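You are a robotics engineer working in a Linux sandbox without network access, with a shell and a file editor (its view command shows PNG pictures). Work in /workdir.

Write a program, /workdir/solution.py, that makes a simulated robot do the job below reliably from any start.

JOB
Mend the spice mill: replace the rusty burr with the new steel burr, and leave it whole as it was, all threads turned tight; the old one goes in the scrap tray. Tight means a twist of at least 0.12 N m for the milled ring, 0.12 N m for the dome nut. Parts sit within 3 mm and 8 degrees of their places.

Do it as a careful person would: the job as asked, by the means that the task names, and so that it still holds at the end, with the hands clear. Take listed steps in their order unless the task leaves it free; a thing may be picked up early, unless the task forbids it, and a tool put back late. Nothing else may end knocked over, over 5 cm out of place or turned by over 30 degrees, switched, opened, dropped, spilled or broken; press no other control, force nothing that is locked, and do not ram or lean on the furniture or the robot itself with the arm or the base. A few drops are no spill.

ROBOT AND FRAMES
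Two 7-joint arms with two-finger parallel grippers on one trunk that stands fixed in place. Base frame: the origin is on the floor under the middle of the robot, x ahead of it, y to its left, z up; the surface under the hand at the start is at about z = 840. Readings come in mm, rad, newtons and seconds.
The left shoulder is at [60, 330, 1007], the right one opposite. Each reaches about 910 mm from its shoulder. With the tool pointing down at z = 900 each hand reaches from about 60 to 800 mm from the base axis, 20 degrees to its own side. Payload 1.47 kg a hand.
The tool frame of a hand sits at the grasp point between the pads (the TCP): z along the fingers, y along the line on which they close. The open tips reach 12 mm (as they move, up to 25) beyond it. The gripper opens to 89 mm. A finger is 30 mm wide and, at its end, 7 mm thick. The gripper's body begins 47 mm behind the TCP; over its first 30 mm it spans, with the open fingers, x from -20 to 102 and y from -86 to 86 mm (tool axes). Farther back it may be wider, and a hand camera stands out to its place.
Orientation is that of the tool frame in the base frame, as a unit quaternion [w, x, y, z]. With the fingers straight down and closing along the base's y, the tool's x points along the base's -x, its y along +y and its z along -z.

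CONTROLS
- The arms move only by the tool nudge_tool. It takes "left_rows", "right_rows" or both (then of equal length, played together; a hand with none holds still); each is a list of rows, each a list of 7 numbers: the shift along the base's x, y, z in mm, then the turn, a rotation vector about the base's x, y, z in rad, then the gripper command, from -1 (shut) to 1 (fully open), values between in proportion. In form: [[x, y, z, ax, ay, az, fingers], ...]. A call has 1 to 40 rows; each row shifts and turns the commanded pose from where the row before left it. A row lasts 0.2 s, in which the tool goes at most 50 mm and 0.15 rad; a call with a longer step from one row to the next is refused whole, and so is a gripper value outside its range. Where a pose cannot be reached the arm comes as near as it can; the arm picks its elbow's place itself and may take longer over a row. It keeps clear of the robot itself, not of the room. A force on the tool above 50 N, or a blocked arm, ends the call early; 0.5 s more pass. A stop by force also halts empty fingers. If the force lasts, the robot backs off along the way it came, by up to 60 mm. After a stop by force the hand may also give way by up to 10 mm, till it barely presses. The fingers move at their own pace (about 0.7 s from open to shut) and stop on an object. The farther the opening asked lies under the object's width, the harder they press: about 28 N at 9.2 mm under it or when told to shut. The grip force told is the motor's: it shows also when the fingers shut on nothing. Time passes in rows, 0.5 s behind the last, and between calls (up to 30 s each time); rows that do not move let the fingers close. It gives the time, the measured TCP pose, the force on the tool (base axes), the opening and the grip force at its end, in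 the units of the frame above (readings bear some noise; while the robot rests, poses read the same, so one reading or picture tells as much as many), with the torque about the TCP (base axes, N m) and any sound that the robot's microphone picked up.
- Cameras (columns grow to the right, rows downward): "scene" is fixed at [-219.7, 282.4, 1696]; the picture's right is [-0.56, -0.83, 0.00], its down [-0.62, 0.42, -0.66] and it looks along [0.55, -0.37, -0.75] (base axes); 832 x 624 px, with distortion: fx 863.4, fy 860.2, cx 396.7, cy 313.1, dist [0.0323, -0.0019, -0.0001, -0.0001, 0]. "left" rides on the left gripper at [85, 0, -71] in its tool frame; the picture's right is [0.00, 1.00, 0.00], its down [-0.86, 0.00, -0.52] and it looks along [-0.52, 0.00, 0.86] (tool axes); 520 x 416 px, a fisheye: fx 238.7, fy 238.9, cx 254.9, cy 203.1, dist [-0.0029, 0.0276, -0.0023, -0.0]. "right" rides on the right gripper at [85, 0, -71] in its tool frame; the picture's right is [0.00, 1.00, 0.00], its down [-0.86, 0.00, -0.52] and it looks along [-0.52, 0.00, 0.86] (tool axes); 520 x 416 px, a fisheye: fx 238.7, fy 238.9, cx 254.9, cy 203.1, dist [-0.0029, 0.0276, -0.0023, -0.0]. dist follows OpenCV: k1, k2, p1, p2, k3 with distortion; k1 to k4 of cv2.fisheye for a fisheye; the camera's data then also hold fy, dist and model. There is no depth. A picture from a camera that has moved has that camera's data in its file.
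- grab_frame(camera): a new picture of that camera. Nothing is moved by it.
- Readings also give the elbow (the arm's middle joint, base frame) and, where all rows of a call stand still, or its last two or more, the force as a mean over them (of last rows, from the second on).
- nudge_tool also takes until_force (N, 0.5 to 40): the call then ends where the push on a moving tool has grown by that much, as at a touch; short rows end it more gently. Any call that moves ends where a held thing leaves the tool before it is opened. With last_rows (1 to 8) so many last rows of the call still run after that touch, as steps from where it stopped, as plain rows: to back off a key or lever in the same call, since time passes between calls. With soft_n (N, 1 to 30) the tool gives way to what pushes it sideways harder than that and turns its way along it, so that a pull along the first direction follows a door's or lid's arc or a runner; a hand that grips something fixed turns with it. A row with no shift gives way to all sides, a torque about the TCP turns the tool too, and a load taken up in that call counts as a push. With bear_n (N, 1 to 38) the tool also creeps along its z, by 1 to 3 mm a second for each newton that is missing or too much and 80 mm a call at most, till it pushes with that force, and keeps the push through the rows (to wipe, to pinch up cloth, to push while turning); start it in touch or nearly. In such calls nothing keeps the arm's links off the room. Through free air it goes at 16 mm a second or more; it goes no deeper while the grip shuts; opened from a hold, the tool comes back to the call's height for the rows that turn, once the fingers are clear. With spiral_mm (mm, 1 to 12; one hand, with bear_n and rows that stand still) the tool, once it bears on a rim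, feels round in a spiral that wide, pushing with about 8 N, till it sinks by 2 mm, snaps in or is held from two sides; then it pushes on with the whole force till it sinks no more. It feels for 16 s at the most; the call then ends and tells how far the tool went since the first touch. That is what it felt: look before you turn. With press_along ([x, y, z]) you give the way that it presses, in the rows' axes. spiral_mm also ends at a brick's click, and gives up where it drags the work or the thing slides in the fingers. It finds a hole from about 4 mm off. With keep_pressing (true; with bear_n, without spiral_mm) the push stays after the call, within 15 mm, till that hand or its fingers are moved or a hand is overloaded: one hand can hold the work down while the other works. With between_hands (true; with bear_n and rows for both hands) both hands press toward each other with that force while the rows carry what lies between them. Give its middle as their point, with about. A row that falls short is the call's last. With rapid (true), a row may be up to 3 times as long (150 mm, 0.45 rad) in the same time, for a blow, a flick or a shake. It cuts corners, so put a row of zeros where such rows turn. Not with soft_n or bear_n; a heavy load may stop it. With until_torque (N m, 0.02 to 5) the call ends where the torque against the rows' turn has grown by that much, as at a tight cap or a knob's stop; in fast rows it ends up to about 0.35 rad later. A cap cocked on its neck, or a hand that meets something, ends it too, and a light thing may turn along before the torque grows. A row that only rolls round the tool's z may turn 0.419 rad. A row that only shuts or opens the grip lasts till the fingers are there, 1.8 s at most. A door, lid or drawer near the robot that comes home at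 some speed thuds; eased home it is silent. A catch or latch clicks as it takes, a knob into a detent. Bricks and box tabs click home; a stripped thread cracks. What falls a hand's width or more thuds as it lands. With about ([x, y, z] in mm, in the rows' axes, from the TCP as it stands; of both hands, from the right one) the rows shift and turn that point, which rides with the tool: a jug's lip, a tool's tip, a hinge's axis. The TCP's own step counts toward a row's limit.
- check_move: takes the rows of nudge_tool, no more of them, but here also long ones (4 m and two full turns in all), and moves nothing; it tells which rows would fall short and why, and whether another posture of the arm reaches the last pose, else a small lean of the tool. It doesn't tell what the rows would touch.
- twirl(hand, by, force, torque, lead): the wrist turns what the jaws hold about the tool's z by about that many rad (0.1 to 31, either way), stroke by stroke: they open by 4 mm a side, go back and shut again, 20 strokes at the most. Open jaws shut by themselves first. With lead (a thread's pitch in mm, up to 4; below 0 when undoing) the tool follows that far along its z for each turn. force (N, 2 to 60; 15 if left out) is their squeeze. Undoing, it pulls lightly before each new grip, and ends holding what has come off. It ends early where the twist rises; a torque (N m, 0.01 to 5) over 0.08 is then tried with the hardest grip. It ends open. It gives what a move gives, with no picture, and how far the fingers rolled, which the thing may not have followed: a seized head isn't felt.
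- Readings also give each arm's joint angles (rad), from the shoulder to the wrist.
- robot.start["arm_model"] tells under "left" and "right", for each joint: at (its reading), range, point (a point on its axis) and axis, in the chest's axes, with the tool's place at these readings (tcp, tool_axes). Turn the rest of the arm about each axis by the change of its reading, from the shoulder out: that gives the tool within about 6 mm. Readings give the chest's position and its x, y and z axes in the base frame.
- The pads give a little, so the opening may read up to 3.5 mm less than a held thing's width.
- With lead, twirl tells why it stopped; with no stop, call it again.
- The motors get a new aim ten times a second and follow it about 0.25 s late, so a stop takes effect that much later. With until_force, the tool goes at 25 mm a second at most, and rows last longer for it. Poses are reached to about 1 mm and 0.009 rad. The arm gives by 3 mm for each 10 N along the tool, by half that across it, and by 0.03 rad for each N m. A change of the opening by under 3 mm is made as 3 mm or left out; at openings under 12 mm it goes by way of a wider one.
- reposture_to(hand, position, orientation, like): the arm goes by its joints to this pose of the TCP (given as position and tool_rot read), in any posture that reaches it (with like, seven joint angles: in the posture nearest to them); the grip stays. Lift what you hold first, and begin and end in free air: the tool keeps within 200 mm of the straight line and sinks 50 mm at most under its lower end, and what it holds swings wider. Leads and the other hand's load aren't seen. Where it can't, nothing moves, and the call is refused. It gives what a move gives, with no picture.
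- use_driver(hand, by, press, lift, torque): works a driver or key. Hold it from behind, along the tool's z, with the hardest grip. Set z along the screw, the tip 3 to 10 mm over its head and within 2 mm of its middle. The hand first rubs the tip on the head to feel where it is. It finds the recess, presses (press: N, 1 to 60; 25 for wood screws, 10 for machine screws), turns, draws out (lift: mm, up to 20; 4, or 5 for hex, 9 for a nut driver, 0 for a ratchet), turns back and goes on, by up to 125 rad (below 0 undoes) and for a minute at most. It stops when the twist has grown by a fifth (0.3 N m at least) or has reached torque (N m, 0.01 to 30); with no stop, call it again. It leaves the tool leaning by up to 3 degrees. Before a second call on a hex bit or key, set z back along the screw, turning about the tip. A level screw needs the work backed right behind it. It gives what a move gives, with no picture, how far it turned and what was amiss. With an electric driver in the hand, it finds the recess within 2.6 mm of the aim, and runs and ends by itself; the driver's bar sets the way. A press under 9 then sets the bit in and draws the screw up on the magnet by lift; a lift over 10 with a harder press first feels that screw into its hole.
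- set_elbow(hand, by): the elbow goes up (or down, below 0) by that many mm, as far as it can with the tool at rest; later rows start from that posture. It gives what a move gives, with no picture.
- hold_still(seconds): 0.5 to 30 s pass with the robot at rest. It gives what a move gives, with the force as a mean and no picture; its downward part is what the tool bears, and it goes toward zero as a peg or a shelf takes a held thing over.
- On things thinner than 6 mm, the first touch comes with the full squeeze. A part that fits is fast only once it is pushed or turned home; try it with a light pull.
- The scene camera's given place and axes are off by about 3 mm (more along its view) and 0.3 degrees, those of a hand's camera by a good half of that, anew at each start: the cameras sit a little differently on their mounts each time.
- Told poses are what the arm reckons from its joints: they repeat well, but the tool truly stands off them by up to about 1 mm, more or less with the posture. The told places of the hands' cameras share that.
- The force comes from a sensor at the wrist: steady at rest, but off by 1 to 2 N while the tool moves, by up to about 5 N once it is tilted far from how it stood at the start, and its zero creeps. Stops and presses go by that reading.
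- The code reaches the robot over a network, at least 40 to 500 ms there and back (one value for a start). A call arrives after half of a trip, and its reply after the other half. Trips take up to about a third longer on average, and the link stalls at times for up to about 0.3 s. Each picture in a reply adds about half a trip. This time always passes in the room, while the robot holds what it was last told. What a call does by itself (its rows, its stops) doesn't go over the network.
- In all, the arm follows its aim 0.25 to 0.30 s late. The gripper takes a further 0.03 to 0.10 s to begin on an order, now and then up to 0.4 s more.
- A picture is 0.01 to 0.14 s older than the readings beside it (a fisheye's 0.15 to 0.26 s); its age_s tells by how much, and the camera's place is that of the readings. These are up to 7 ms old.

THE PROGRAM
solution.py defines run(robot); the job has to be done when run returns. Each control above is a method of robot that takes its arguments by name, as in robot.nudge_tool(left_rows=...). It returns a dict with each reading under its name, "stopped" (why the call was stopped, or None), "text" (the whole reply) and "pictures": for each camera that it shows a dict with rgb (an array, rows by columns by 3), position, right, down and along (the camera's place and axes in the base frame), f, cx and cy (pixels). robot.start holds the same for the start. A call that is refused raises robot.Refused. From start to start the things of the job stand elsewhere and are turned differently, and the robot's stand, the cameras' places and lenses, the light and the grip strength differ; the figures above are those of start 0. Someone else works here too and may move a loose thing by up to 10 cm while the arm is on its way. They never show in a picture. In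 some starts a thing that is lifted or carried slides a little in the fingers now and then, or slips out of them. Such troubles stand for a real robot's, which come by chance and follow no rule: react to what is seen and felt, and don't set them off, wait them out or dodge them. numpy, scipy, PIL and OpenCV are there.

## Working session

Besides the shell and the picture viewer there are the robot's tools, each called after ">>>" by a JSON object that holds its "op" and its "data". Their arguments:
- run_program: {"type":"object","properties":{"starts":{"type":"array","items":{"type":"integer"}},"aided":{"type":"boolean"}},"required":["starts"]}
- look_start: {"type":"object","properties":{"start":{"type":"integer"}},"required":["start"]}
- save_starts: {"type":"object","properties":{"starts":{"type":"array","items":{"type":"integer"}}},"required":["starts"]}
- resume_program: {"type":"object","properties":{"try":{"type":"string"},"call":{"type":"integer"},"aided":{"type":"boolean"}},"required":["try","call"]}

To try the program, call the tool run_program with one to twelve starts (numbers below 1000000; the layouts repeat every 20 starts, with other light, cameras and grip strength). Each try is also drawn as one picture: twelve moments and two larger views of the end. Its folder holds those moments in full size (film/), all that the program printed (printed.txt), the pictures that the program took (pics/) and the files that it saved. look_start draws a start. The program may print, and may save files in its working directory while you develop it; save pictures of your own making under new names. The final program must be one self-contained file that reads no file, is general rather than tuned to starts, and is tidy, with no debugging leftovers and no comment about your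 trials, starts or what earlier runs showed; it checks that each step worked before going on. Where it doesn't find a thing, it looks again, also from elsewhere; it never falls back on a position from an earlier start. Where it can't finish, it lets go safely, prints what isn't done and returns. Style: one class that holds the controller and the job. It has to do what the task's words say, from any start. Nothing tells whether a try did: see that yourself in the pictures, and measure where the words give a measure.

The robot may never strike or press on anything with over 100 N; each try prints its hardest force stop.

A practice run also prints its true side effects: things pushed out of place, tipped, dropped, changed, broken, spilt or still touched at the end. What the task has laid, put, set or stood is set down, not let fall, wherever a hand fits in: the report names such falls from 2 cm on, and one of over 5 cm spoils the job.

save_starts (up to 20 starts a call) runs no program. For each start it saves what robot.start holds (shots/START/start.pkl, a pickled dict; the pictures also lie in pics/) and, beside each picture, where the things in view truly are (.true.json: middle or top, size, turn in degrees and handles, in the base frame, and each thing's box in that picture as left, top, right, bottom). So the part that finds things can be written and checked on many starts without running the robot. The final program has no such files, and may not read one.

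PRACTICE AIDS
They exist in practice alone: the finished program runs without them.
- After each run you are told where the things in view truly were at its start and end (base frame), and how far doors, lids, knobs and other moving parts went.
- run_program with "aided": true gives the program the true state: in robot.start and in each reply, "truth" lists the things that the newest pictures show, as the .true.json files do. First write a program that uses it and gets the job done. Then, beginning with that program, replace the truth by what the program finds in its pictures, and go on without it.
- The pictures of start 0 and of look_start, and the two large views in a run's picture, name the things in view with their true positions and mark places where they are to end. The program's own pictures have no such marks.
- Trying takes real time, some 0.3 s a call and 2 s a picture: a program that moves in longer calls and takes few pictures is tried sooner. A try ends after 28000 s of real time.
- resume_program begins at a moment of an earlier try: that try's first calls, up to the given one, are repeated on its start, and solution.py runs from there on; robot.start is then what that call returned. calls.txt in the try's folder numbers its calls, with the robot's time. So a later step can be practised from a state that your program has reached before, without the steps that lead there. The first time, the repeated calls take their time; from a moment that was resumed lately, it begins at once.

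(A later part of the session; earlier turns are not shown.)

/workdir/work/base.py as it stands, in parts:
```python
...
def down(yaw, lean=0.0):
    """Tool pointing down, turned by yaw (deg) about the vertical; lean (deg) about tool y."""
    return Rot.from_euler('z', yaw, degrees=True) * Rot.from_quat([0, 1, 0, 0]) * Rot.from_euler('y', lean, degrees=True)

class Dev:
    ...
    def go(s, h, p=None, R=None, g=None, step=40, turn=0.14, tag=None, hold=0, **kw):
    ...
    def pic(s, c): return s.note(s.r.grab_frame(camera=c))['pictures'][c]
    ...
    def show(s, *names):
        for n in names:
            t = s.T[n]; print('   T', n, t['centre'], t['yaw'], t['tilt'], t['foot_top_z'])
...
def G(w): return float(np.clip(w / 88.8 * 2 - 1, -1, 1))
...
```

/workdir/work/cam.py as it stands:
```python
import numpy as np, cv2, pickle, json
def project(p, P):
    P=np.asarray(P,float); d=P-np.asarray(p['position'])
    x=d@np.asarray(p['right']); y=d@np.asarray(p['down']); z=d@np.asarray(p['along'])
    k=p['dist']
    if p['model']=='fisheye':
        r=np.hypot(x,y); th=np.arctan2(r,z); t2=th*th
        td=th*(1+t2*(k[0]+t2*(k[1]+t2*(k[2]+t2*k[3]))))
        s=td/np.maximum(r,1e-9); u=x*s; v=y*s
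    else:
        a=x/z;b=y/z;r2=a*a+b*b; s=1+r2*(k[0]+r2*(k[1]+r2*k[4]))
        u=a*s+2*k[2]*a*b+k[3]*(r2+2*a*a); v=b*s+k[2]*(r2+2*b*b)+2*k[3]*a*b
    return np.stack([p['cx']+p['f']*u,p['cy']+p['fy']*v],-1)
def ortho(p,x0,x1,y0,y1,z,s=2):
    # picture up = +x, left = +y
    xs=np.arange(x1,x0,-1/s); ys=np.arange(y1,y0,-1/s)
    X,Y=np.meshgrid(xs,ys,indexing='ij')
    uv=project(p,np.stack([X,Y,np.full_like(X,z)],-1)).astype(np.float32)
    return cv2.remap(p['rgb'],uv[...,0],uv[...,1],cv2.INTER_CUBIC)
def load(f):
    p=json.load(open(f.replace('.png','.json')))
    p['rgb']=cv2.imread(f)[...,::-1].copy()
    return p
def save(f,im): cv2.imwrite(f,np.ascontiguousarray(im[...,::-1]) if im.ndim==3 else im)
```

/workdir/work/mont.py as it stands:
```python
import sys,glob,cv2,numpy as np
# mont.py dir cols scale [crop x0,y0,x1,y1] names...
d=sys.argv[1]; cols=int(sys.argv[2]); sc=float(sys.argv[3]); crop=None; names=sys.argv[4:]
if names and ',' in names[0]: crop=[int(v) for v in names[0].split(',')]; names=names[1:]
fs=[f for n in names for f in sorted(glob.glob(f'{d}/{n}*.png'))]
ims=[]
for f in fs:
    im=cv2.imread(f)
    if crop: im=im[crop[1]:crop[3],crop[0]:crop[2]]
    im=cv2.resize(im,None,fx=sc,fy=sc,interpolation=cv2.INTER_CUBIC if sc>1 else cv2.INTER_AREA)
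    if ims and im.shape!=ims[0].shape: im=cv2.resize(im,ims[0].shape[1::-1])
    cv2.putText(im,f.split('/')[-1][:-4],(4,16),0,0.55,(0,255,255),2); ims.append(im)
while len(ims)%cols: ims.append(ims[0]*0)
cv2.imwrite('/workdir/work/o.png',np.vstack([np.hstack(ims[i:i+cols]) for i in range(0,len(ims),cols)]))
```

>>> {"op": "resume_program", "data": {"try": "005_start13", "call": 44, "aided": true}}

```text
start 13: the program ran to its end; ended at 293 s after 22 calls; force stops 0; side effects: sm setter is still touched; picture: runs/006_start13/film.png
truly, at the start (base frame, mm): new steel burr middle [291.0, 219.0, 854.0], turned -46.0 degrees; brass spacer middle [370.0, -30.0, 950.0], turned -90.0 degrees; mill hopper middle [370.0, -30.0, 943.0], turned -90.0 degrees; mill crank middle [370.0, -63.0, 1002.0], turned -90.0 degrees; milled ring middle [370.0, -30.0, 981.0], turned -90.0 degrees; dome nut middle [370.0, -30.0, 1007.0], turned -90.0 degrees; rusty burr middle [370.0, -30.0, 924.0], turned -90.0 degrees; scrap top [420.0, 140.0, 844.0], turned -90.0 degrees; spice mill base middle [370.0, -30.0, 923.0], turned -90.0 degrees; scrap tray middle [420.0, 140.0, 851.0], turned -90.0 degrees; spice mill leaflet middle [320.0, -325.0, 840.0], turned -90.0 degrees
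truly, at the end (base frame, mm): new steel burr middle [291.0, 219.0, 854.0], turned -46.0 degrees; brass spacer middle [370.0, -30.0, 950.0], turned -90.0 degrees; mill hopper middle [370.0, -30.0, 943.0], turned -90.0 degrees; mill crank middle [331.0, 368.0, 856.0], turned -88.0 degrees; milled ring middle [370.0, -30.0, 986.0], turned 136.0 degrees; dome nut middle [250.0, 110.0, 850.0], turned 75.0 degrees; rusty burr middle [370.0, -30.0, 924.0], turned -90.0 degrees; scrap top [420.0, 140.0, 844.0], turned -90.0 degrees; spice mill base middle [370.0, -30.0, 923.0], turned -90.0 degrees; scrap tray middle [420.0, 140.0, 851.0], turned -90.0 degrees; walnut middle [602.0, 102.0, 857.0], turned -166.0 degrees; nut bowl middle [630.0, 120.0, 859.0], turned 90.0 degrees; walnut middle [645.0, 111.0, 859.0], turned -31.0 degrees; spice mill leaflet middle [320.0, -325.0, 840.0], turned -90.0 degrees; walnut middle [630.0, 153.0, 857.0], turned 86.0 degrees; dry crust middle [746.0, -116.0, 855.0], turned -58.0 degrees
ol_rot: [0.001, 0.706, 0.708, 0.0] ; force: [3.9, -0.6, -0.1] ; mean force: [2.93, -0.43, 0.09] ; torque: [0.03, 0.22, 0.05] ; width: 31.7 ; grasp_force: 27.9 q7 2.43
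## x+2 | clock: 256.2 ; position: [370.5, -29.9, 1002.6] ; tool_rot: [0.001, 0.706, 0.708, 0.001] ; force: [-2.0, 0.6, 0.1] ; mean force: [-1.58, 0.83, 0.68] ; torque: [-0.05, -0.08, 0.03] ; width: 31.7 ; grasp_force: 28.2 q7 2.43
   T spice mill base [370.0, -30.0, 923.0] -90.0 0 [840.0, 1007.0]
## back | clock: 257.6 ; position: [370.5, -29.9, 1002.6] ; tool_rot: [0.001, 0.707, 0.707, 0.0] ; force: [3.0, -0.1, 0.0] ; mean force: [2.75, -0.36, 0.14] ; torque: [0.01, 0.1, 0.07] ; width: 31.7 ; grasp_force: 28.3 q7 2.43
   real start 26.6 clock 257.6
## probe | clock: 258.9 ; position: [369.0, -29.9, 1002.1] ; tool_rot: [-0.002, 0.773, 0.634, -0.003] ; force: [0.2, -0.1, 0.0] ; torque: [0.03, 0.04, 0.01] ; width: 40.9 ; grasp_force: 0.1 q7 2.23
dq -0.19799999999999995
## stroke 0 | clock: 266.8 ; position: [370.0, -29.1, 1003.6] ; tool_rot: [-0.002, 0.543, 0.84, 0.0] ; force: [2.5, 1.5, -1.0] ; mean force: [2.63, 1.46, -1.2] ; torque: [-0.05, 0.06, -0.03] ; width: 31.1 ; grasp_force: 27.6 q7 2.85
   real  42.8 clock 266.8
   T milled ring [370.0, -30.0, 982.0] -124.0 0 [977.0, 987.0]
   T spice mill base [370.0, -30.0, 923.0] -90.0 0 [840.0, 1007.0]
## stroke 1 | clock: 275.2 ; position: [369.8, -29.0, 1005.4] ; tool_rot: [-0.002, 0.543, 0.84, -0.001] ; force: [3.0, 1.3, -0.8] ; mean force: [2.98, 1.51, -0.59] ; torque: [0.03, 0.13, -0.01] ; width: 31.7 ; grasp_force: 28.3 q7 2.85
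   real  57.8 clock 275.2
   T milled ring [370.0, -30.0, 983.0] -158.0 0 [978.0, 988.0]
   T spice mill base [370.0, -30.0, 923.0] -90.0 0 [840.0, 1007.0]
## stroke 2 | clock: 283.7 ; position: [370.1, -29.0, 1006.0] ; tool_rot: [-0.002, 0.543, 0.84, 0.0] ; force: [2.0, 1.9, 0.0] ; mean force: [2.14, 2.0, -0.12] ; torque: [-0.03, 0.11, -0.02] ; width: 31.1 ; grasp_force: 27.9 q7 2.85
   real  72.9 clock 283.7
   T milled ring [370.0, -30.0, 984.0] 169.0 0 [979.0, 989.0]
   T spice mill base [370.0, -30.0, 923.0] -90.0 0 [840.0, 1007.0]
## stroke 3 | clock: 292.4 ; position: [369.8, -28.8, 1008.2] ; tool_rot: [0.001, 0.545, 0.839, 0.0] ; force: [2.5, 1.2, -0.1] ; mean force: [2.48, 1.37, -0.2] ; torque: [0.08, 0.02, -0.02] ; width: 31.7 ; grasp_force: 27.9 q7 2.84
   real  87.5 clock 292.4
   T milled ring [370.0, -30.0, 986.0] 136.0 0 [980.0, 991.0]
   T spice mill base [370.0, -30.0, 923.0] -90.0 0 [840.0, 1007.0]
```

```bash
cd /workdir; head -c 3500 runs/006_start13/printed.txt; ls runs/006_start13/pics/*.png
```

```text
## low | clock: 240.7 ; position: [330.0, 400.4, 880.7] ; tool_rot: [0.001, 0.707, 0.707, 0.001] ; force: [0.4, 0.0, -0.2] ; torque: [0.04, 0.07, 0.0] ; width: 18.0 ; grasp_force: 19.4 q7 1.54
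## set | clock: 243.2 ; position: [330.3, 400.0, 865.6] ; tool_rot: [0.0, 0.707, 0.707, 0.0] ; force: [0.4, -0.3, 0.0] ; torque: [0.09, 0.05, -0.01] ; width: 18.0 ; grasp_force: 19.2 ; stopped in row 9 (left hand): FORCE q7 1.54
   T mill crank [331.0, 367.0, 857.0] -88.0 1 [840.0, 874.0]
## open | clock: 244.8 ; position: [330.3, 400.1, 865.6] ; tool_rot: [0.0, 0.707, 0.707, 0.0] ; force: [0.2, -0.6, 0.1] ; mean force: [0.15, -0.35, 0.0] ; torque: [0.09, 0.03, -0.01] ; width: 34.0 ; grasp_force: 0.1 q7 1.54
   T mill crank [331.0, 368.0, 856.0] -88.0 0 [840.0, 873.0]
## at | clock: 253.2 ; position: [368.8, -29.6, 1002.3] ; tool_rot: [0.0, 0.707, 0.707, 0.0] ; force: [0.5, 0.2, 0.0] ; torque: [-0.01, 0.08, 0.0] ; width: 41.9 ; grasp_force: 0.0 q7 2.43
## shut | clock: 254.7 ; position: [370.5, -29.9, 1002.6] ; tool_rot: [0.001, 0.706, 0.708, 0.0] ; force: [3.9, -0.6, -0.1] ; mean force: [2.93, -0.43, 0.09] ; torque: [0.03, 0.22, 0.05] ; width: 31.7 ; grasp_force: 27.9 q7 2.43
## x+2 | clock: 256.2 ; position: [370.5, -29.9, 1002.6] ; tool_rot: [0.001, 0.706, 0.708, 0.001] ; force: [-2.0, 0.6, 0.1] ; mean force: [-1.58, 0.83, 0.68] ; torque: [-0.05, -0.08, 0.03] ; width: 31.7 ; grasp_force: 28.2 q7 2.43
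   T spice mill base [370.0, -30.0, 923.0] -90.0 0 [840.0, 1007.0]
## back | clock: 257.6 ; position: [370.5, -29.9, 1002.6] ; tool_rot: [0.001, 0.707, 0.707, 0.0] ; force: [3.0, -0.1, 0.0] ; mean force: [2.75, -0.36, 0.14] ; torque: [0.01, 0.1, 0.07] ; width: 31.7 ; grasp_force: 28.3 q7 2.43
   real start 26.6 clock 257.6
## probe | clock: 258.9 ; position: [369.0, -29.9, 1002.1] ; tool_rot: [-0.002, 0.773, 0.634, -0.003] ; force: [0.2, -0.1, 0.0] ; torque: [0.03, 0.04, 0.01] ; width: 40.9 ; grasp_force: 0.1 q7 2.23
dq -0.19799999999999995
## stroke 0 | clock: 266.8 ; position: [370.0, -29.1, 1003.6] ; tool_rot: [-0.002, 0.543, 0.84, 0.0] ; force: [2.5, 1.5, -1.0] ; mean force: [2.63, 1.46, -1.2] ; torque: [-0.05, 0.06, -0.03] ; width: 31.1 ; grasp_force: 27.6 q7 2.85
   real  42.8 clock 266.8
   T milled ring [370.0, -30.0, 982.0] -124.0 0 [977.0, 987.0]
   T spice mill base [370.0, -30.0, 923.0] -90.0 0 [840.0, 1007.0]
## stroke 1 | clock: 275.2 ; position: [369.8, -29.0, 1005.4] ; tool_rot: [-0.002, 0.543, 0.84, -0.001] ; force: [3.0, 1.3, -0.8] ; mean force: [2.98, 1.51, -0.59] ; torque: [0.03, 0.13, -0.01] ; width: 31.7 ; grasp_force: 28.3 q7 2.85
   real  57.8 clock 275.2
   T milled ring [370.0, -30.0, 983.0] -158.0 0 [978.0, 988.0]
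   T spice mill base [370.0, -30.0, 923.0] -90.0 0 [840.0, 1007.0]
## stroke 2 | clock: 283.7 ; position: [370.1, -29.0, 1006.0] ; tool_rot: [-0.002, 0.543, 0.84, 0.0] ; force: [2.0, 1.9, 0.0] ; mean force: [2.14, 2.0, -0.12] ; torque: [-0.03, 0.11, -0.02] ; width: 31.1 ; grasp_force: 27.9 q7 2.85
   real  72.9 clock 283.7
   T milled ring [370.0, -30.0, 984.0] 169.0 0 [979.0, 989.0]
   T spice mill base [370.0, -30.0, 923.0] -90.0 0 [840.0, 1007.0]
## stroke 3 | clock: 292.4 ; position: [369.8, -28.8, 1008.2] ; tool_rot: [0.001, 0.545, 0.839, 0.0] ; force: [2.5, 1.2, -0.1] ; mean force: [2.48, 1.37, -0.2] ; torque: [0.08, 0.02, -0.02] ; width: 31.7 ; grasp_force: 27.9 q7 2.84
   real  87.5 clock 292.4
   T milled ring [370.0, -30.0, 986.0] 136.0 0 [980.0, 991.0]
   T spice mill base [370.0, -30.0, 923.0] -90.0 runs/006_start13/pics/058_scene.png
runs/006_start13/pics/063_left.png
runs/006_start13/pics/066_left.png
runs/006_start13/pics/071_left.png
runs/006_start13/pics/081_left.png
runs/006_start13/pics/083_left.png
```

```bash
cd /workdir; cat work/base.py > solution.py; cat >> solution.py <<'E'
import time
def run(robot):
    d = Dev(robot); h = 'left'; C = G(20); O = G(40); d.g['left'] = C
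    m = np.array([370, -30])
    d.rows(h, [[0,0,3,0,0,0,C]] + [[0]*6+[C]] * 2, tag='pull')
    for k in range(10):
        a = 5.7; n = 14
        rows = [[0,0,-3.0,0,0,0,C], [0]*6+[O]] + [[0,0,0,0,0,-a/n,O]] * n + [[0]*6+[O], [0]*6+[C]]
        rows += [[0,0,1.25*0.407/6.283,0,0,0.407,C]] * 14 + [[0,0,3.0,0,0,0,C]] + [[0]*6+[C]] * 2
        r = d.rows(h, rows, tag='stroke %d' % k)
        d.pic('left'); d.show('milled ring')
        if d.last['left_mean force'][2] > -1.5: break
    d.go(h, d.cmd[h][0] + [0, 0, 32], step=3, until_force=5, tag='lift')
    d.pic('left'); d.show('milled ring', 'spice mill base')
    d.go(h, [370, -100, 1060], down(-90)); d.pic('left')
    d.go(h, [250, 300, 1060]); d.go(h, [250, 300, 876], tag='low')
    d.go(h, [250, 300, 860], step=2, until_force=4, tag='set'); d.pic('left'); d.show('milled ring')
    d.go(h, g=G(44), hold=2)
    d.go(h, [250, 300, 910]); d.pic('left'); d.show('milled ring')
    d.go(h, [250, 300, 1060]); d.go(h, [370, -30, 1040], g=G(30), hold=1); d.pic('left')
    d.go(h, [370, -30, 1040], down(0), hold=1); d.pic('left')
    d.pic('scene')
E
```

```text
(no output)
```

>>> {"op": "resume_program", "data": {"try": "006_start13", "call": 66, "aided": true}}

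```text
start 13: the program ran to its end; ended at 343 s after 24 calls; force stops 0; side effects: none; picture: runs/007_start13/film.png
truly, at the start (base frame, mm): new steel burr middle [291.0, 219.0, 854.0], turned -46.0 degrees; brass spacer middle [370.0, -30.0, 950.0], turned -90.0 degrees; mill hopper middle [370.0, -30.0, 943.0], turned -90.0 degrees; mill crank middle [370.0, -63.0, 1002.0], turned -90.0 degrees; milled ring middle [370.0, -30.0, 981.0], turned -90.0 degrees; dome nut middle [370.0, -30.0, 1007.0], turned -90.0 degrees; rusty burr middle [370.0, -30.0, 924.0], turned -90.0 degrees; scrap top [420.0, 140.0, 844.0], turned -90.0 degrees; spice mill base middle [370.0, -30.0, 923.0], turned -90.0 degrees; scrap tray middle [420.0, 140.0, 851.0], turned -90.0 degrees; spice mill leaflet middle [320.0, -325.0, 840.0], turned -90.0 degrees
truly, at the end (base frame, mm): new steel burr middle [291.0, 219.0, 854.0], turned -46.0 degrees; brass spacer middle [370.0, -30.0, 950.0], turned -90.0 degrees; mill hopper middle [370.0, -30.0, 943.0], turned -90.0 degrees; mill crank middle [331.0, 368.0, 856.0], turned -88.0 degrees; milled ring middle [251.0, 300.0, 845.0], turned 12.0 degrees; dome nut middle [250.0, 110.0, 850.0], turned 75.0 degrees; rusty burr middle [370.0, -30.0, 924.0], turned -90.0 degrees; scrap top [420.0, 140.0, 844.0], turned -90.0 degrees; spice mill base middle [370.0, -30.0, 923.0], turned -90.0 degrees; scrap tray middle [420.0, 140.0, 851.0], turned -90.0 degrees; walnut middle [602.0, 102.0, 857.0], turned -166.0 degrees; nut bowl middle [630.0, 120.0, 859.0], turned 90.0 degrees; walnut middle [645.0, 111.0, 859.0], turned -31.0 degrees; spice mill leaflet middle [320.0, -325.0, 840.0], turned -90.0 degrees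; walnut middle [630.0, 153.0, 857.0], turned 86.0 degrees; dry crust middle [746.0, -116.0, 855.0], turned -58.0 degrees
## pull | clock: 293.8 ; position: [369.8, -28.8, 1008.3] ; tool_rot: [0.001, 0.545, 0.839, 0.0] ; force: [4.2, -0.3, -4.9] ; mean force: [4.08, -0.5, -4.63] ; torque: [-0.02, -0.04, -0.01] ; width: 31.7 ; grasp_force: 28.2 q7 2.84
## stroke 0 | clock: 302.1 ; position: [369.6, -29.1, 1009.9] ; tool_rot: [0.0, 0.547, 0.837, 0.001] ; force: [3.0, 0.8, -2.4] ; mean force: [2.87, 0.88, -2.5] ; torque: [0.01, -0.04, 0.0] ; width: 30.8 ; grasp_force: 26.9 q7 2.84
   T milled ring [370.0, -30.0, 987.0] 103.0 0 [982.0, 992.0]
## stroke 1 | clock: 310.7 ; position: [370.0, -28.9, 1011.5] ; tool_rot: [-0.002, 0.548, 0.837, 0.0] ; force: [3.2, 0.0, -3.5] ; mean force: [3.13, 0.26, -3.44] ; torque: [-0.02, -0.07, -0.01] ; width: 31.7 ; grasp_force: 27.6 q7 2.84
   T milled ring [370.0, -30.0, 988.0] 69.0 0 [983.0, 993.0]
## stroke 2 | clock: 319.2 ; position: [369.0, -30.0, 1015.5] ; tool_rot: [0.0, 0.549, 0.836, 0.0] ; force: [1.2, 0.7, -1.2] ; mean force: [1.6, 0.5, -0.87] ; torque: [0.03, 0.08, 0.01] ; width: 31.1 ; grasp_force: 27.7 q7 2.84
   T milled ring [369.0, -31.0, 991.0] 36.0 0 [986.0, 996.0]
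## lift | clock: 322.2 ; position: [368.8, -29.7, 1047.9] ; tool_rot: [0.0, 0.549, 0.836, 0.0] ; force: [0.3, 0.2, -0.8] ; torque: [-0.02, 0.05, 0.0] ; width: 31.1 ; grasp_force: 28.2 q7 2.83
   T milled ring [369.0, -31.0, 1024.0] 36.0 0 [1019.0, 1029.0]
   T spice mill base [370.0, -30.0, 923.0] -90.0 0 [840.0, 1007.0]
## low | clock: 328.4 ; position: [249.9, 300.5, 875.7] ; tool_rot: [-0.001, 0.708, 0.706, 0.0] ; force: [-0.2, -0.1, -0.9] ; torque: [0.02, -0.02, 0.0] ; width: 31.1 ; grasp_force: 27.5 q7 1.82
## set | clock: 330.2 ; position: [250.9, 300.7, 869.0] ; tool_rot: [-0.001, 0.708, 0.706, 0.0] ; force: [0.4, 0.0, 0.2] ; torque: [0.03, 0.08, 0.0] ; width: 31.1 ; grasp_force: 27.4 ; stopped in row 6 (left hand): FORCE q7 1.82
   T milled ring [251.0, 300.0, 845.0] 12.0 0 [840.0, 850.0]
   T milled ring [251.0, 300.0, 845.0] 12.0 0 [840.0, 850.0]
```

```bash
cd /workdir; head -c 2000 runs/007_start13/printed.txt; ls runs/007_start13/pics/*.png
```

```text
## pull | clock: 293.8 ; position: [369.8, -28.8, 1008.3] ; tool_rot: [0.001, 0.545, 0.839, 0.0] ; force: [4.2, -0.3, -4.9] ; mean force: [4.08, -0.5, -4.63] ; torque: [-0.02, -0.04, -0.01] ; width: 31.7 ; grasp_force: 28.2 q7 2.84
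## stroke 0 | clock: 302.1 ; position: [369.6, -29.1, 1009.9] ; tool_rot: [0.0, 0.547, 0.837, 0.001] ; force: [3.0, 0.8, -2.4] ; mean force: [2.87, 0.88, -2.5] ; torque: [0.01, -0.04, 0.0] ; width: 30.8 ; grasp_force: 26.9 q7 2.84
   T milled ring [370.0, -30.0, 987.0] 103.0 0 [982.0, 992.0]
## stroke 1 | clock: 310.7 ; position: [370.0, -28.9, 1011.5] ; tool_rot: [-0.002, 0.548, 0.837, 0.0] ; force: [3.2, 0.0, -3.5] ; mean force: [3.13, 0.26, -3.44] ; torque: [-0.02, -0.07, -0.01] ; width: 31.7 ; grasp_force: 27.6 q7 2.84
   T milled ring [370.0, -30.0, 988.0] 69.0 0 [983.0, 993.0]
## stroke 2 | clock: 319.2 ; position: [369.0, -30.0, 1015.5] ; tool_rot: [0.0, 0.549, 0.836, 0.0] ; force: [1.2, 0.7, -1.2] ; mean force: [1.6, 0.5, -0.87] ; torque: [0.03, 0.08, 0.01] ; width: 31.1 ; grasp_force: 27.7 q7 2.84
   T milled ring [369.0, -31.0, 991.0] 36.0 0 [986.0, 996.0]
## lift | clock: 322.2 ; position: [368.8, -29.7, 1047.9] ; tool_rot: [0.0, 0.549, 0.836, 0.0] ; force: [0.3, 0.2, -0.8] ; torque: [-0.02, 0.05, 0.0] ; width: 31.1 ; grasp_force: 28.2 q7 2.83
   T milled ring [369.0, -31.0, 1024.0] 36.0 0 [1019.0, 1029.0]
   T spice mill base [370.0, -30.0, 923.0] -90.0 0 [840.0, 1007.0]
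## low | clock: 328.4 ; position: [249.9, 300.5, 875.7] ; tool_rot: [-0.001, 0.708, 0.706, 0.0] ; force: [-0.2, -0.1, -0.9] ; torque: [0.02, -0.02, 0.0] ; width: 31.1 ; grasp_force: 27.5 q7 1.82
## set | clock: 330.2 ; position: [250.9, 300.7, 869.0] ; tool_rot: [-0.001, 0.708, 0.706, 0.0] ; force: [0.4, 0.0, 0.2] ; torque: [0.03, 0.08, 0.0] ; width: 31.1 ; grasp_force: 27.4 ; stopped in row 6 (left hand): FORCE q7 1.82
   T milled ring [251.0, 300.0, 845.0] 12.0 0 [840.0, 850.0]
   T milled ring [251.0, 300.0, 845.0] 12.0 0 [840.0, 850.0]
runs/007_start13/pics/085_left.png
runs/007_start13/pics/089_left.png
runs/007_start13/pics/091_left.png
runs/007_start13/pics/094_left.png
runs/007_start13/pics/096_left.png
runs/007_start13/pics/098_left.png
runs/007_start13/pics/102_left.png
runs/007_start13/pics/105_left.png
runs/007_start13/pics/109_left.png
runs/007_start13/pics/111_left.png
runs/007_start13/pics/112_scene.png
```

```bash
cd /workdir/work; python3 mont.py ../runs/007_start13/pics 3 2 130,50,390,310 094 096 098 105 109 111
```

```text
(no output)
```

View /workdir/work/o.png

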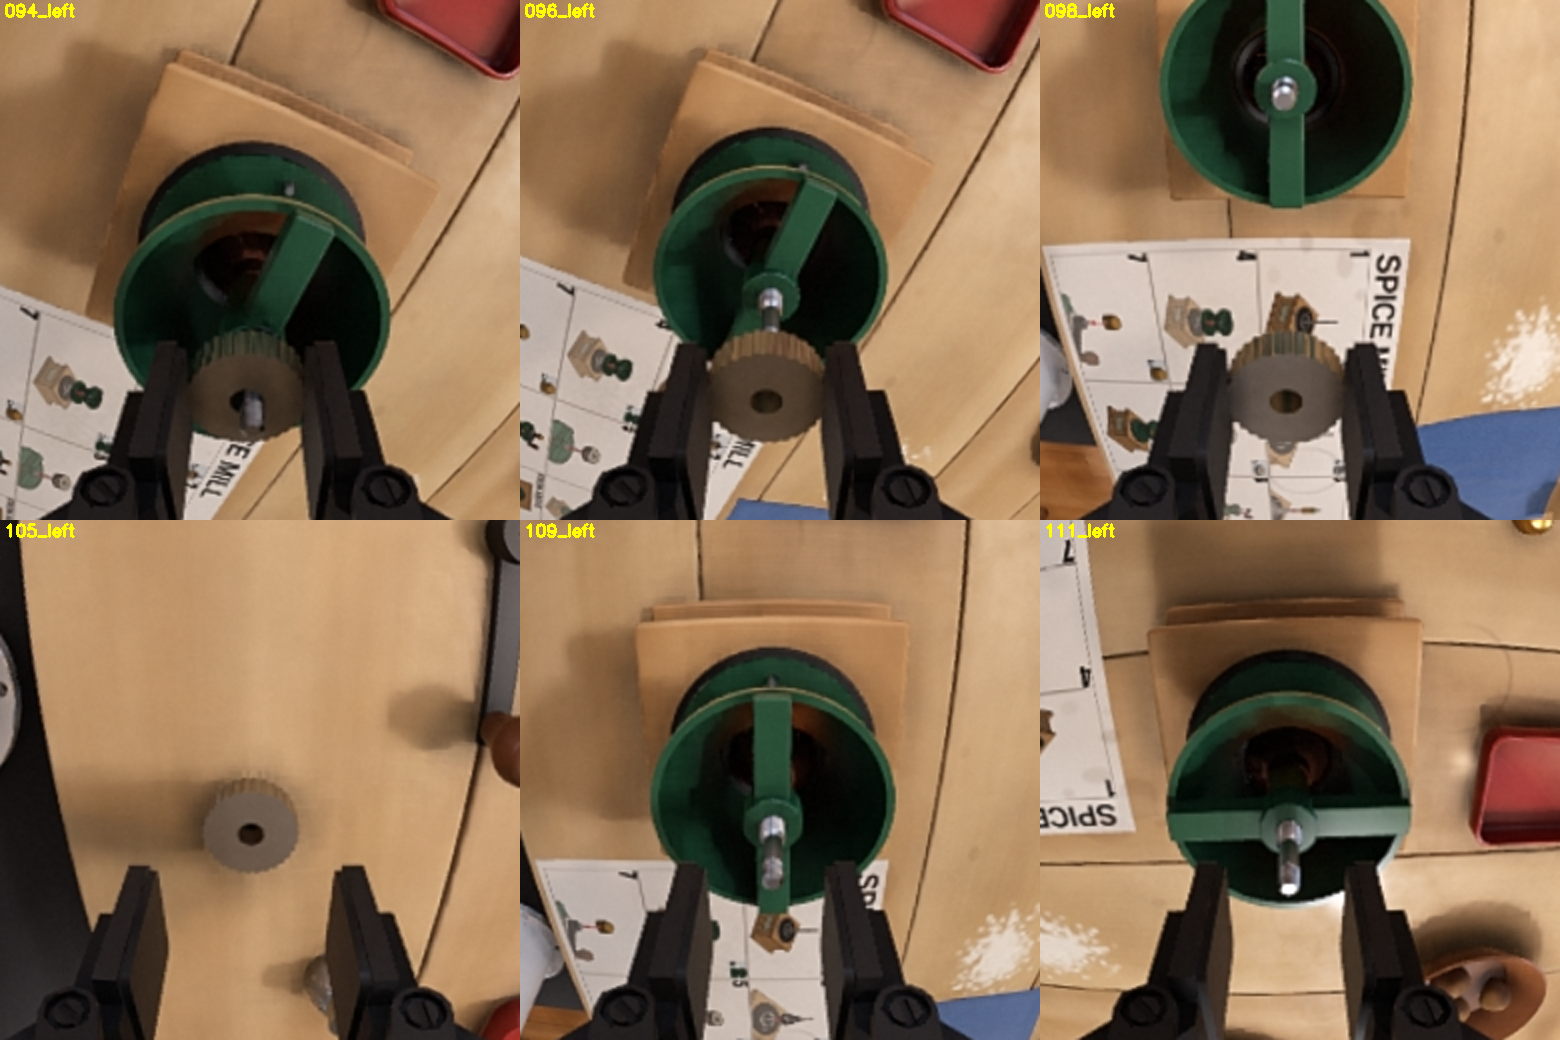

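```bash
cd /workdir; cat work/base.py > solution.py; cat >> solution.py <<'E'
import time
def run(robot):
    d = Dev(robot); h = 'left'; d.g[h] = G(30)
    d.go(h, [370, -30, 1040], down(-90))
    d.go(h, [370, -30, 988], step=10, until_force=6, tag='at'); d.pic(h)
    d.go(h, g=G(6), hold=3, tag='shut'); d.pic(h)
    d.go(h, [370, -30, 1005], step=3, hold=3, tag='lift'); d.pic(h); d.show('mill hopper', 'spice mill base')
    d.go(h, [370, -30, 1100], step=10, hold=3, tag='lift'); d.pic(h); d.pic('scene'); d.show('mill hopper', 'spice mill base')
    d.go(h, [450, 290, 1100]); d.go(h, [450, 290, 930], tag='low')
    d.go(h, [450, 290, 910], step=2, until_force=4, tag='set'); d.pic(h); d.show('mill hopper')
    d.go(h, g=G(30), hold=2)
    d.go(h, [450, 290, 980]); d.pic(h); d.show('mill hopper')
    d.go(h, [450, 290, 1060]); d.go(h, [370, -30, 1040], hold=1); d.pic(h); d.pic('scene')
    d.go(h, [370, -30, 972], step=10, until_force=6, tag='at'); d.pic(h)
    d.go(h, g=G(5), hold=3, tag='shut'); d.pic(h)
    d.go(h, [370, -30, 1050], step=10, hold=3, tag='lift'); d.pic(h); d.show('brass spacer')
    d.go(h, [330, 110, 1050]); d.go(h, [330, 110, 882], tag='low')
    d.go(h, [330, 110, 865], step=2, until_force=4, tag='set'); d.pic(h); d.show('brass spacer')
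    d.go(h, g=G(30), hold=2)
    d.go(h, [330, 110, 920]); d.pic(h); d.show('brass spacer')
    d.go(h, [330, 110, 1060])
    d.go(h, [370, -30, 1060], down(-90), g=1, hold=1); d.pic(h)
    d.go(h, [370, -100, 1060], down(-90), g=1, hold=1); d.pic(h)
    d.go(h, [370, 0, 1060], down(-90, 40), hold=1, tag='lean')
    print(d.pic(h)['position'])
    d.go(h, [370, 10, 950], down(-90, 40), hold=1, step=10, until_force=5, tag='lean')
    print(d.pic(h)['position']); d.pic('scene')
E
```

```text
(no output)
```

```bash
cd /workdir; python3 -c "
exec(open('work/base.py').read())
print(down(-90,40).as_matrix().round(2)); print(down(-90,40).apply([85,0,-71]))"; tail -2 runs/007_start13/calls.txt
```

```text
[[-0.    1.   -0.  ]
 [ 0.77  0.    0.64]
 [ 0.64 -0.   -0.77]]
[4.74620343e-15 1.94758574e+01 1.09026102e+02]
89 342.8 s grab_frame
90 342.9 s grab_frame
```

```bash
cd /workdir; sed -i 's/down(-90, 40)/down(-90, -40)/g; s/\[370, 10, 950\]/[370, -25, 945]/' solution.py
```

```text
(no output)
```

>>> {"op": "resume_program", "data": {"try": "007_start13", "call": 90, "aided": true}}

```text
start 13: the program ran to its end; ended at 402 s after 44 calls; force stops 0; side effects: none; picture: runs/008_start13/film.png
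truly, at the start (base frame, mm): new steel burr middle [291.0, 219.0, 854.0], turned -46.0 degrees; brass spacer middle [370.0, -30.0, 950.0], turned -90.0 degrees; mill hopper middle [370.0, -30.0, 943.0], turned -90.0 degrees; mill crank middle [370.0, -63.0, 1002.0], turned -90.0 degrees; milled ring middle [370.0, -30.0, 981.0], turned -90.0 degrees; dome nut middle [370.0, -30.0, 1007.0], turned -90.0 degrees; rusty burr middle [370.0, -30.0, 924.0], turned -90.0 degrees; scrap top [420.0, 140.0, 844.0], turned -90.0 degrees; spice mill base middle [370.0, -30.0, 923.0], turned -90.0 degrees; scrap tray middle [420.0, 140.0, 851.0], turned -90.0 degrees; spice mill leaflet middle [320.0, -325.0, 840.0], turned -90.0 degrees
truly, at the end (base frame, mm): new steel burr middle [291.0, 219.0, 854.0], turned -46.0 degrees; brass spacer middle [330.0, 111.0, 851.0], turned -90.0 degrees; mill hopper middle [450.0, 290.0, 873.0], turned -90.0 degrees; mill crank middle [331.0, 368.0, 856.0], turned -88.0 degrees; milled ring middle [251.0, 300.0, 845.0], turned 12.0 degrees; dome nut middle [250.0, 110.0, 850.0], turned 75.0 degrees; rusty burr middle [370.0, -30.0, 924.0], turned -90.0 degrees; scrap top [420.0, 140.0, 844.0], turned -90.0 degrees; spice mill base middle [370.0, -30.0, 923.0], turned -90.0 degrees; scrap tray middle [420.0, 140.0, 851.0], turned -90.0 degrees; walnut middle [602.0, 102.0, 857.0], turned -166.0 degrees; nut bowl middle [630.0, 120.0, 859.0], turned 90.0 degrees; walnut middle [645.0, 111.0, 859.0], turned -31.0 degrees; spice mill leaflet middle [320.0, -325.0, 840.0], turned -90.0 degrees; walnut middle [630.0, 153.0, 857.0], turned 86.0 degrees; dry crust middle [746.0, -116.0, 855.0], turned -58.0 degrees
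1, 0.0, -3.3] ; mean force: [0.14, -0.02, -3.07] ; torque: [0.01, 0.03, -0.01] ; width: 20.0 ; grasp_force: 28.1 q7 1.54
   T mill hopper [370.0, -29.0, 1056.0] -90.0 0 [1023.0, 1089.0]
   T spice mill base [370.0, -30.0, 923.0] -90.0 0 [840.0, 1007.0]
## low | clock: 361.1 ; position: [450.0, 290.6, 929.7] ; tool_rot: [0.0, 0.707, 0.707, 0.0] ; force: [0.2, 0.0, -2.7] ; torque: [0.01, 0.03, 0.01] ; width: 20.0 ; grasp_force: 27.6 q7 0.67
## set | clock: 363.5 ; position: [450.3, 290.2, 917.5] ; tool_rot: [0.0, 0.707, 0.707, 0.0] ; force: [0.2, 0.1, -2.8] ; torque: [0.0, 0.03, 0.0] ; width: 20.0 ; grasp_force: 28.0 ; stopped in row 9 (left hand): FORCE q7 0.69
   T mill hopper [450.0, 290.0, 873.0] -90.0 0 [840.0, 906.0]
   T mill hopper [450.0, 290.0, 873.0] -90.0 0 [840.0, 906.0]
## at | clock: 376.2 ; position: [369.1, -31.2, 972.1] ; tool_rot: [-0.001, 0.708, 0.707, 0.0] ; force: [-0.1, 0.2, -0.1] ; torque: [-0.02, -0.01, 0.0] ; width: 29.5 ; grasp_force: 0.1 q7 1.53
## shut | clock: 378.0 ; position: [369.8, -31.2, 972.3] ; tool_rot: [0.0, 0.707, 0.707, 0.001] ; force: [2.6, -0.6, -0.2] ; mean force: [1.93, -0.48, -0.12] ; torque: [0.03, -0.02, 0.01] ; width: 16.0 ; grasp_force: 26.9 q7 1.53
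## lift | clock: 381.0 ; position: [370.1, -29.4, 1050.1] ; tool_rot: [-0.001, 0.708, 0.707, 0.0] ; force: [-0.1, -0.1, -0.7] ; mean force: [-0.07, -0.08, -0.48] ; torque: [0.02, -0.01, 0.0] ; width: 16.0 ; grasp_force: 27.1 q7 1.53
   T brass spacer [370.0, -28.0, 1027.0] -90.0 0 [1017.0, 1038.0]
## low | clock: 384.8 ; position: [330.3, 110.3, 881.2] ; tool_rot: [-0.001, 0.708, 0.707, 0.0] ; force: [-0.4, 0.0, -0.2] ; torque: [0.01, -0.05, 0.0] ; width: 16.0 ; grasp_force: 26.4 q7 1.35
## set | clock: 386.8 ; position: [330.3, 110.1, 873.4] ; tool_rot: [-0.001, 0.708, 0.707, 0.0] ; force: [0.4, 0.1, 0.2] ; torque: [0.01, 0.04, 0.0] ; width: 16.0 ; grasp_force: 26.9 ; stopped in row 7 (left hand): FORCE q7 1.35
   T brass spacer [330.0, 111.0, 851.0] -90.0 0 [840.0, 862.0]
   T brass spacer [330.0, 111.0, 851.0] -90.0 0 [840.0, 861.0]
## lean | clock: 396.3 ; position: [370.0, -0.2, 1059.6] ; tool_rot: [0.242, 0.664, 0.664, -0.242] ; force: [-0.3, -0.1, 0.1] ; torque: [0.02, -0.01, 0.02] ; width: 88.4 ; grasp_force: 0.0 q7 1.42
[ 369.8  111.8 1057.6]
## lean | clock: 401.9 ; position: [369.7, -24.9, 945.1] ; tool_rot: [0.241, 0.665, 0.664, -0.242] ; force: [0.0, 0.2, 0.1] ; torque: [-0.02, 0.02, -0.01] ; width: 88.4 ; grasp_force: 0.0 q7 1.29
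[369.7  86.9 943.3]
```

```bash
cd /workdir; head -c 1500 runs/008_start13/printed.txt; ls runs/008_start13/pics/*.png;  tail -1 runs/008_start13/calls.txt
```

```text
## at | clock: 348.6 ; position: [370.1, -30.2, 987.4] ; tool_rot: [0.0, 0.707, 0.707, 0.0] ; force: [0.0, -0.2, -0.1] ; torque: [0.05, 0.02, -0.01] ; width: 30.1 ; grasp_force: 0.0 q7 1.52
## shut | clock: 350.6 ; position: [370.2, -30.2, 987.3] ; tool_rot: [-0.001, 0.707, 0.707, 0.0] ; force: [-0.3, -0.3, 0.2] ; mean force: [0.25, -0.2, 0.09] ; torque: [0.07, -0.1, 0.0] ; width: 20.0 ; grasp_force: 27.8 q7 1.52
## lift | clock: 353.2 ; position: [370.5, -30.2, 1004.9] ; tool_rot: [-0.001, 0.707, 0.707, 0.0] ; force: [0.2, 0.1, -3.2] ; mean force: [0.11, 0.0, -3.11] ; torque: [-0.01, 0.03, 0.0] ; width: 20.0 ; grasp_force: 27.8 q7 1.52
   T mill hopper [370.0, -30.0, 961.0] -90.0 0 [928.0, 994.0]
   T spice mill base [370.0, -30.0, 923.0] -90.0 0 [840.0, 1007.0]
## lift | clock: 356.6 ; position: [370.0, -29.9, 1100.3] ; tool_rot: [0.0, 0.707, 0.707, 0.0] ; force: [0.1, 0.0, -3.3] ; mean force: [0.14, -0.02, -3.07] ; torque: [0.01, 0.03, -0.01] ; width: 20.0 ; grasp_force: 28.1 q7 1.54
   T mill hopper [370.0, -29.0, 1056.0] -90.0 0 [1023.0, 1089.0]
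   T spice mill base [370.0, -30.0, 923.0] -90.0 0 [840.0, 1007.0]
## low | clock: 361.1 ; position: [450.0, 290.6, 929.7] ; tool_rot: [0.0, 0.707, 0.707, 0.0] ; force: [0.2, 0.0, -2.7] ; torque: [0.01, 0.03, 0.01] ; width: 20.0 ; grasp_force: 27.6 q7 0.67
## set | clock: 363.5 ; position: [450.3, 290.2, 917.5] ; tool_rot: [0.0, 0.707, 0.707, 0.0] ; force: [0.2, 0.1, -2.8] ; torque: [0.0, 0.03, 0.0] ; width: 20.0 ; grasp_force: 2runs/008_start13/pics/113_scene.png
runs/008_start13/pics/116_left.png
runs/008_start13/pics/118_left.png
runs/008_start13/pics/120_left.png
runs/008_start13/pics/122_left.png
runs/008_start13/pics/123_scene.png
runs/008_start13/pics/127_left.png
runs/008_start13/pics/130_left.png
runs/008_start13/pics/133_left.png
runs/008_start13/pics/134_scene.png
runs/008_start13/pics/136_left.png
runs/008_start13/pics/138_left.png
runs/008_start13/pics/140_left.png
runs/008_start13/pics/144_left.png
runs/008_start13/pics/147_left.png
runs/008_start13/pics/151_left.png
runs/008_start13/pics/153_left.png
runs/008_start13/pics/155_left.png
runs/008_start13/pics/157_left.png
runs/008_start13/pics/158_scene.png
134 402.2 s grab_frame
```

```bash
cd /workdir/work; python3 mont.py ../runs/008_start13/pics 4 1.5 130,50,390,330 118 122 127 130 133 138 140 147 151 153 155 157
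```

```text
(no output)
```

View /workdir/work/o.png

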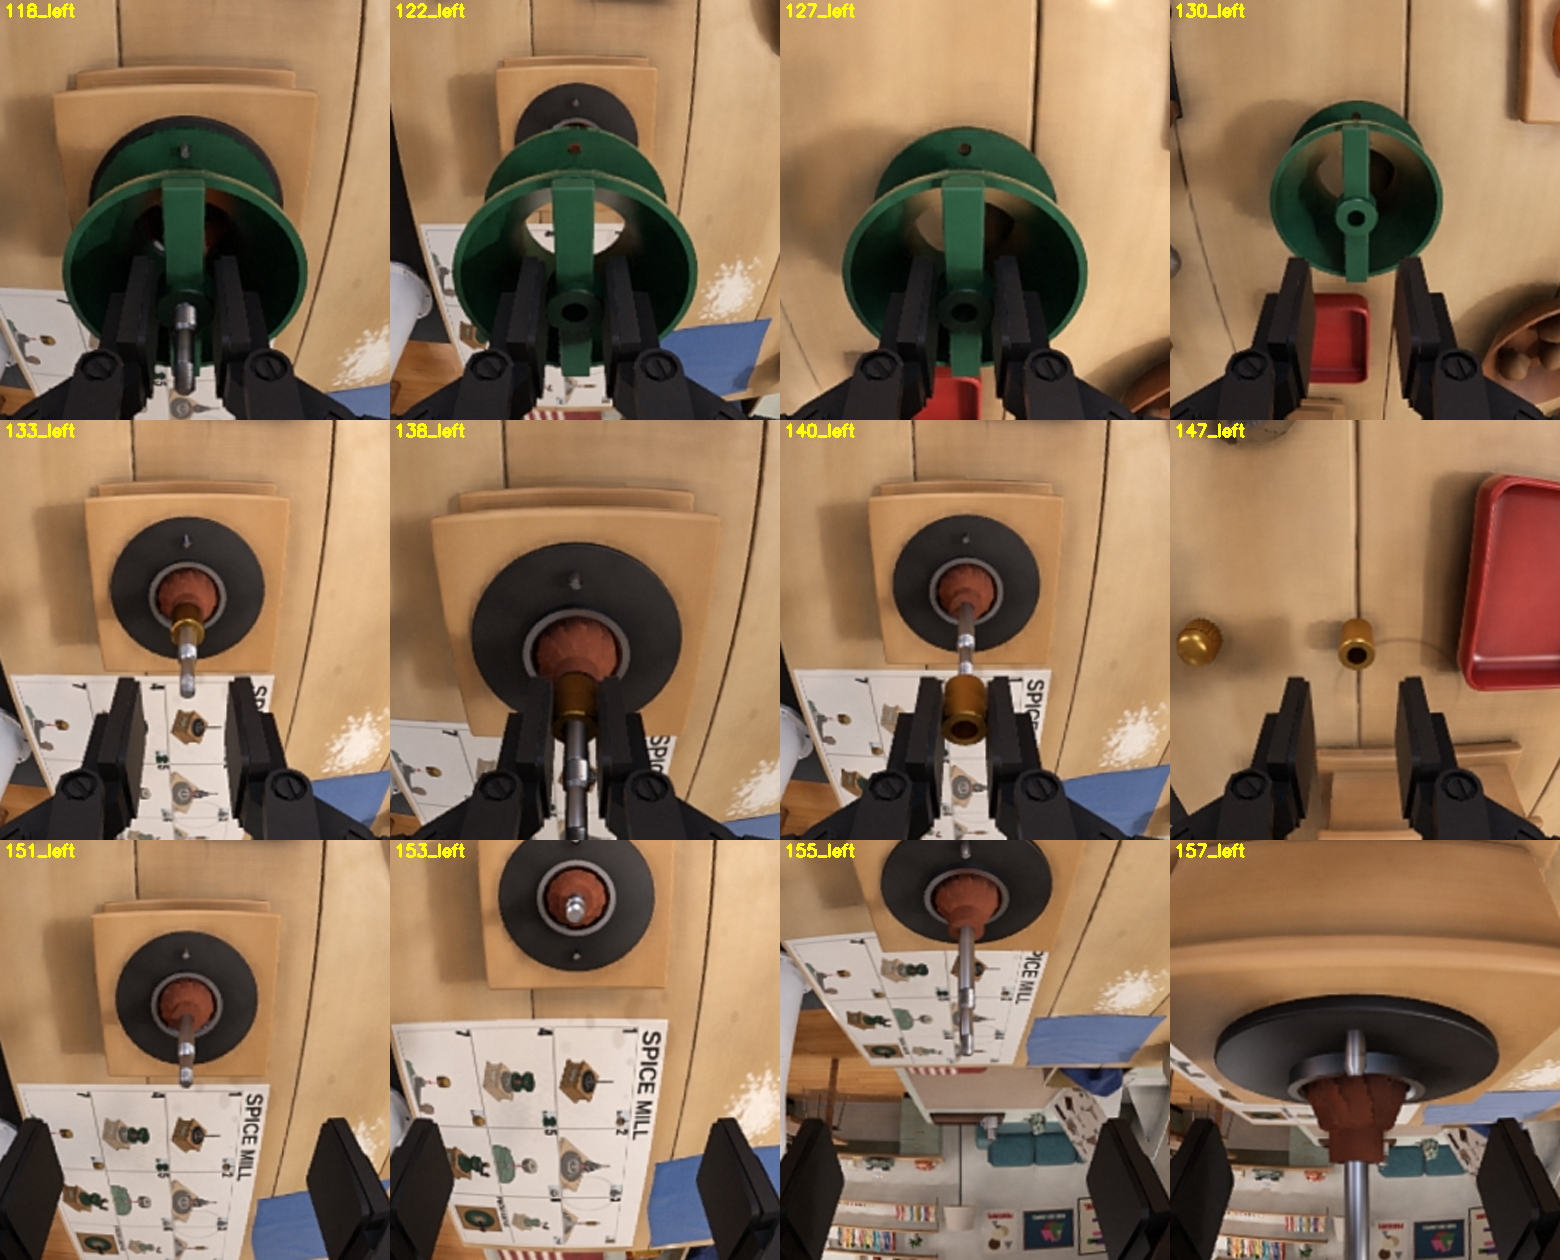

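```bash
cd /workdir/work; cat >> cam.py <<'E'
def plane(p,o,u,v,ur,vr,s=8,grid=10,gamma=0.7):
    # picture right = u, up = v
    us=np.arange(ur[0],ur[1],1/s); vs=np.arange(vr[1],vr[0],-1/s)
    V,U=np.meshgrid(vs,us,indexing='ij')
    P=np.array(o,float)+U[...,None]*np.array(u,float)+V[...,None]*np.array(v,float)
    uv=project(p,P).astype(np.float32)
    im=cv2.remap(p['rgb'],uv[...,0],uv[...,1],cv2.INTER_CUBIC)
    im=(255*(im/255.)**gamma).astype(np.uint8)
    if grid:
        for a in range(int(np.ceil(ur[0]/grid))*grid,int(ur[1]),grid):
            for b in range(int(np.ceil(vr[0]/grid))*grid,int(vr[1]),grid):
                cv2.drawMarker(im,(int((a-ur[0])*s),int((vr[1]-b)*s)),(0,255,255),cv2.MARKER_CROSS,6,1)
        for b in range(int(np.ceil(vr[0]/grid))*grid,int(vr[1]),grid):
            cv2.putText(im,str(b),(2,int((vr[1]-b)*s)+4),0,0.4,(255,255,0),1)
    return im
E
python3 -c "
from cam import *
d='../runs/008_start13/pics/'
a=plane(load(d+'157_left.png'),[370,-30,0],[1,0,0],[0,0,1],(-45,45),(895,1015))
b=plane(load(d+'155_left.png'),[370,-30,0],[1,0,0],[0,0,1],(-25,25),(895,1015))
c=plane(load(d+'153_left.png'),[370,-30,910],[1,0,0],[0,1,0],(-25,25),(-60,60))
save('o.png',np.hstack([a,b,c]))
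"
```

```text
(no output)
```

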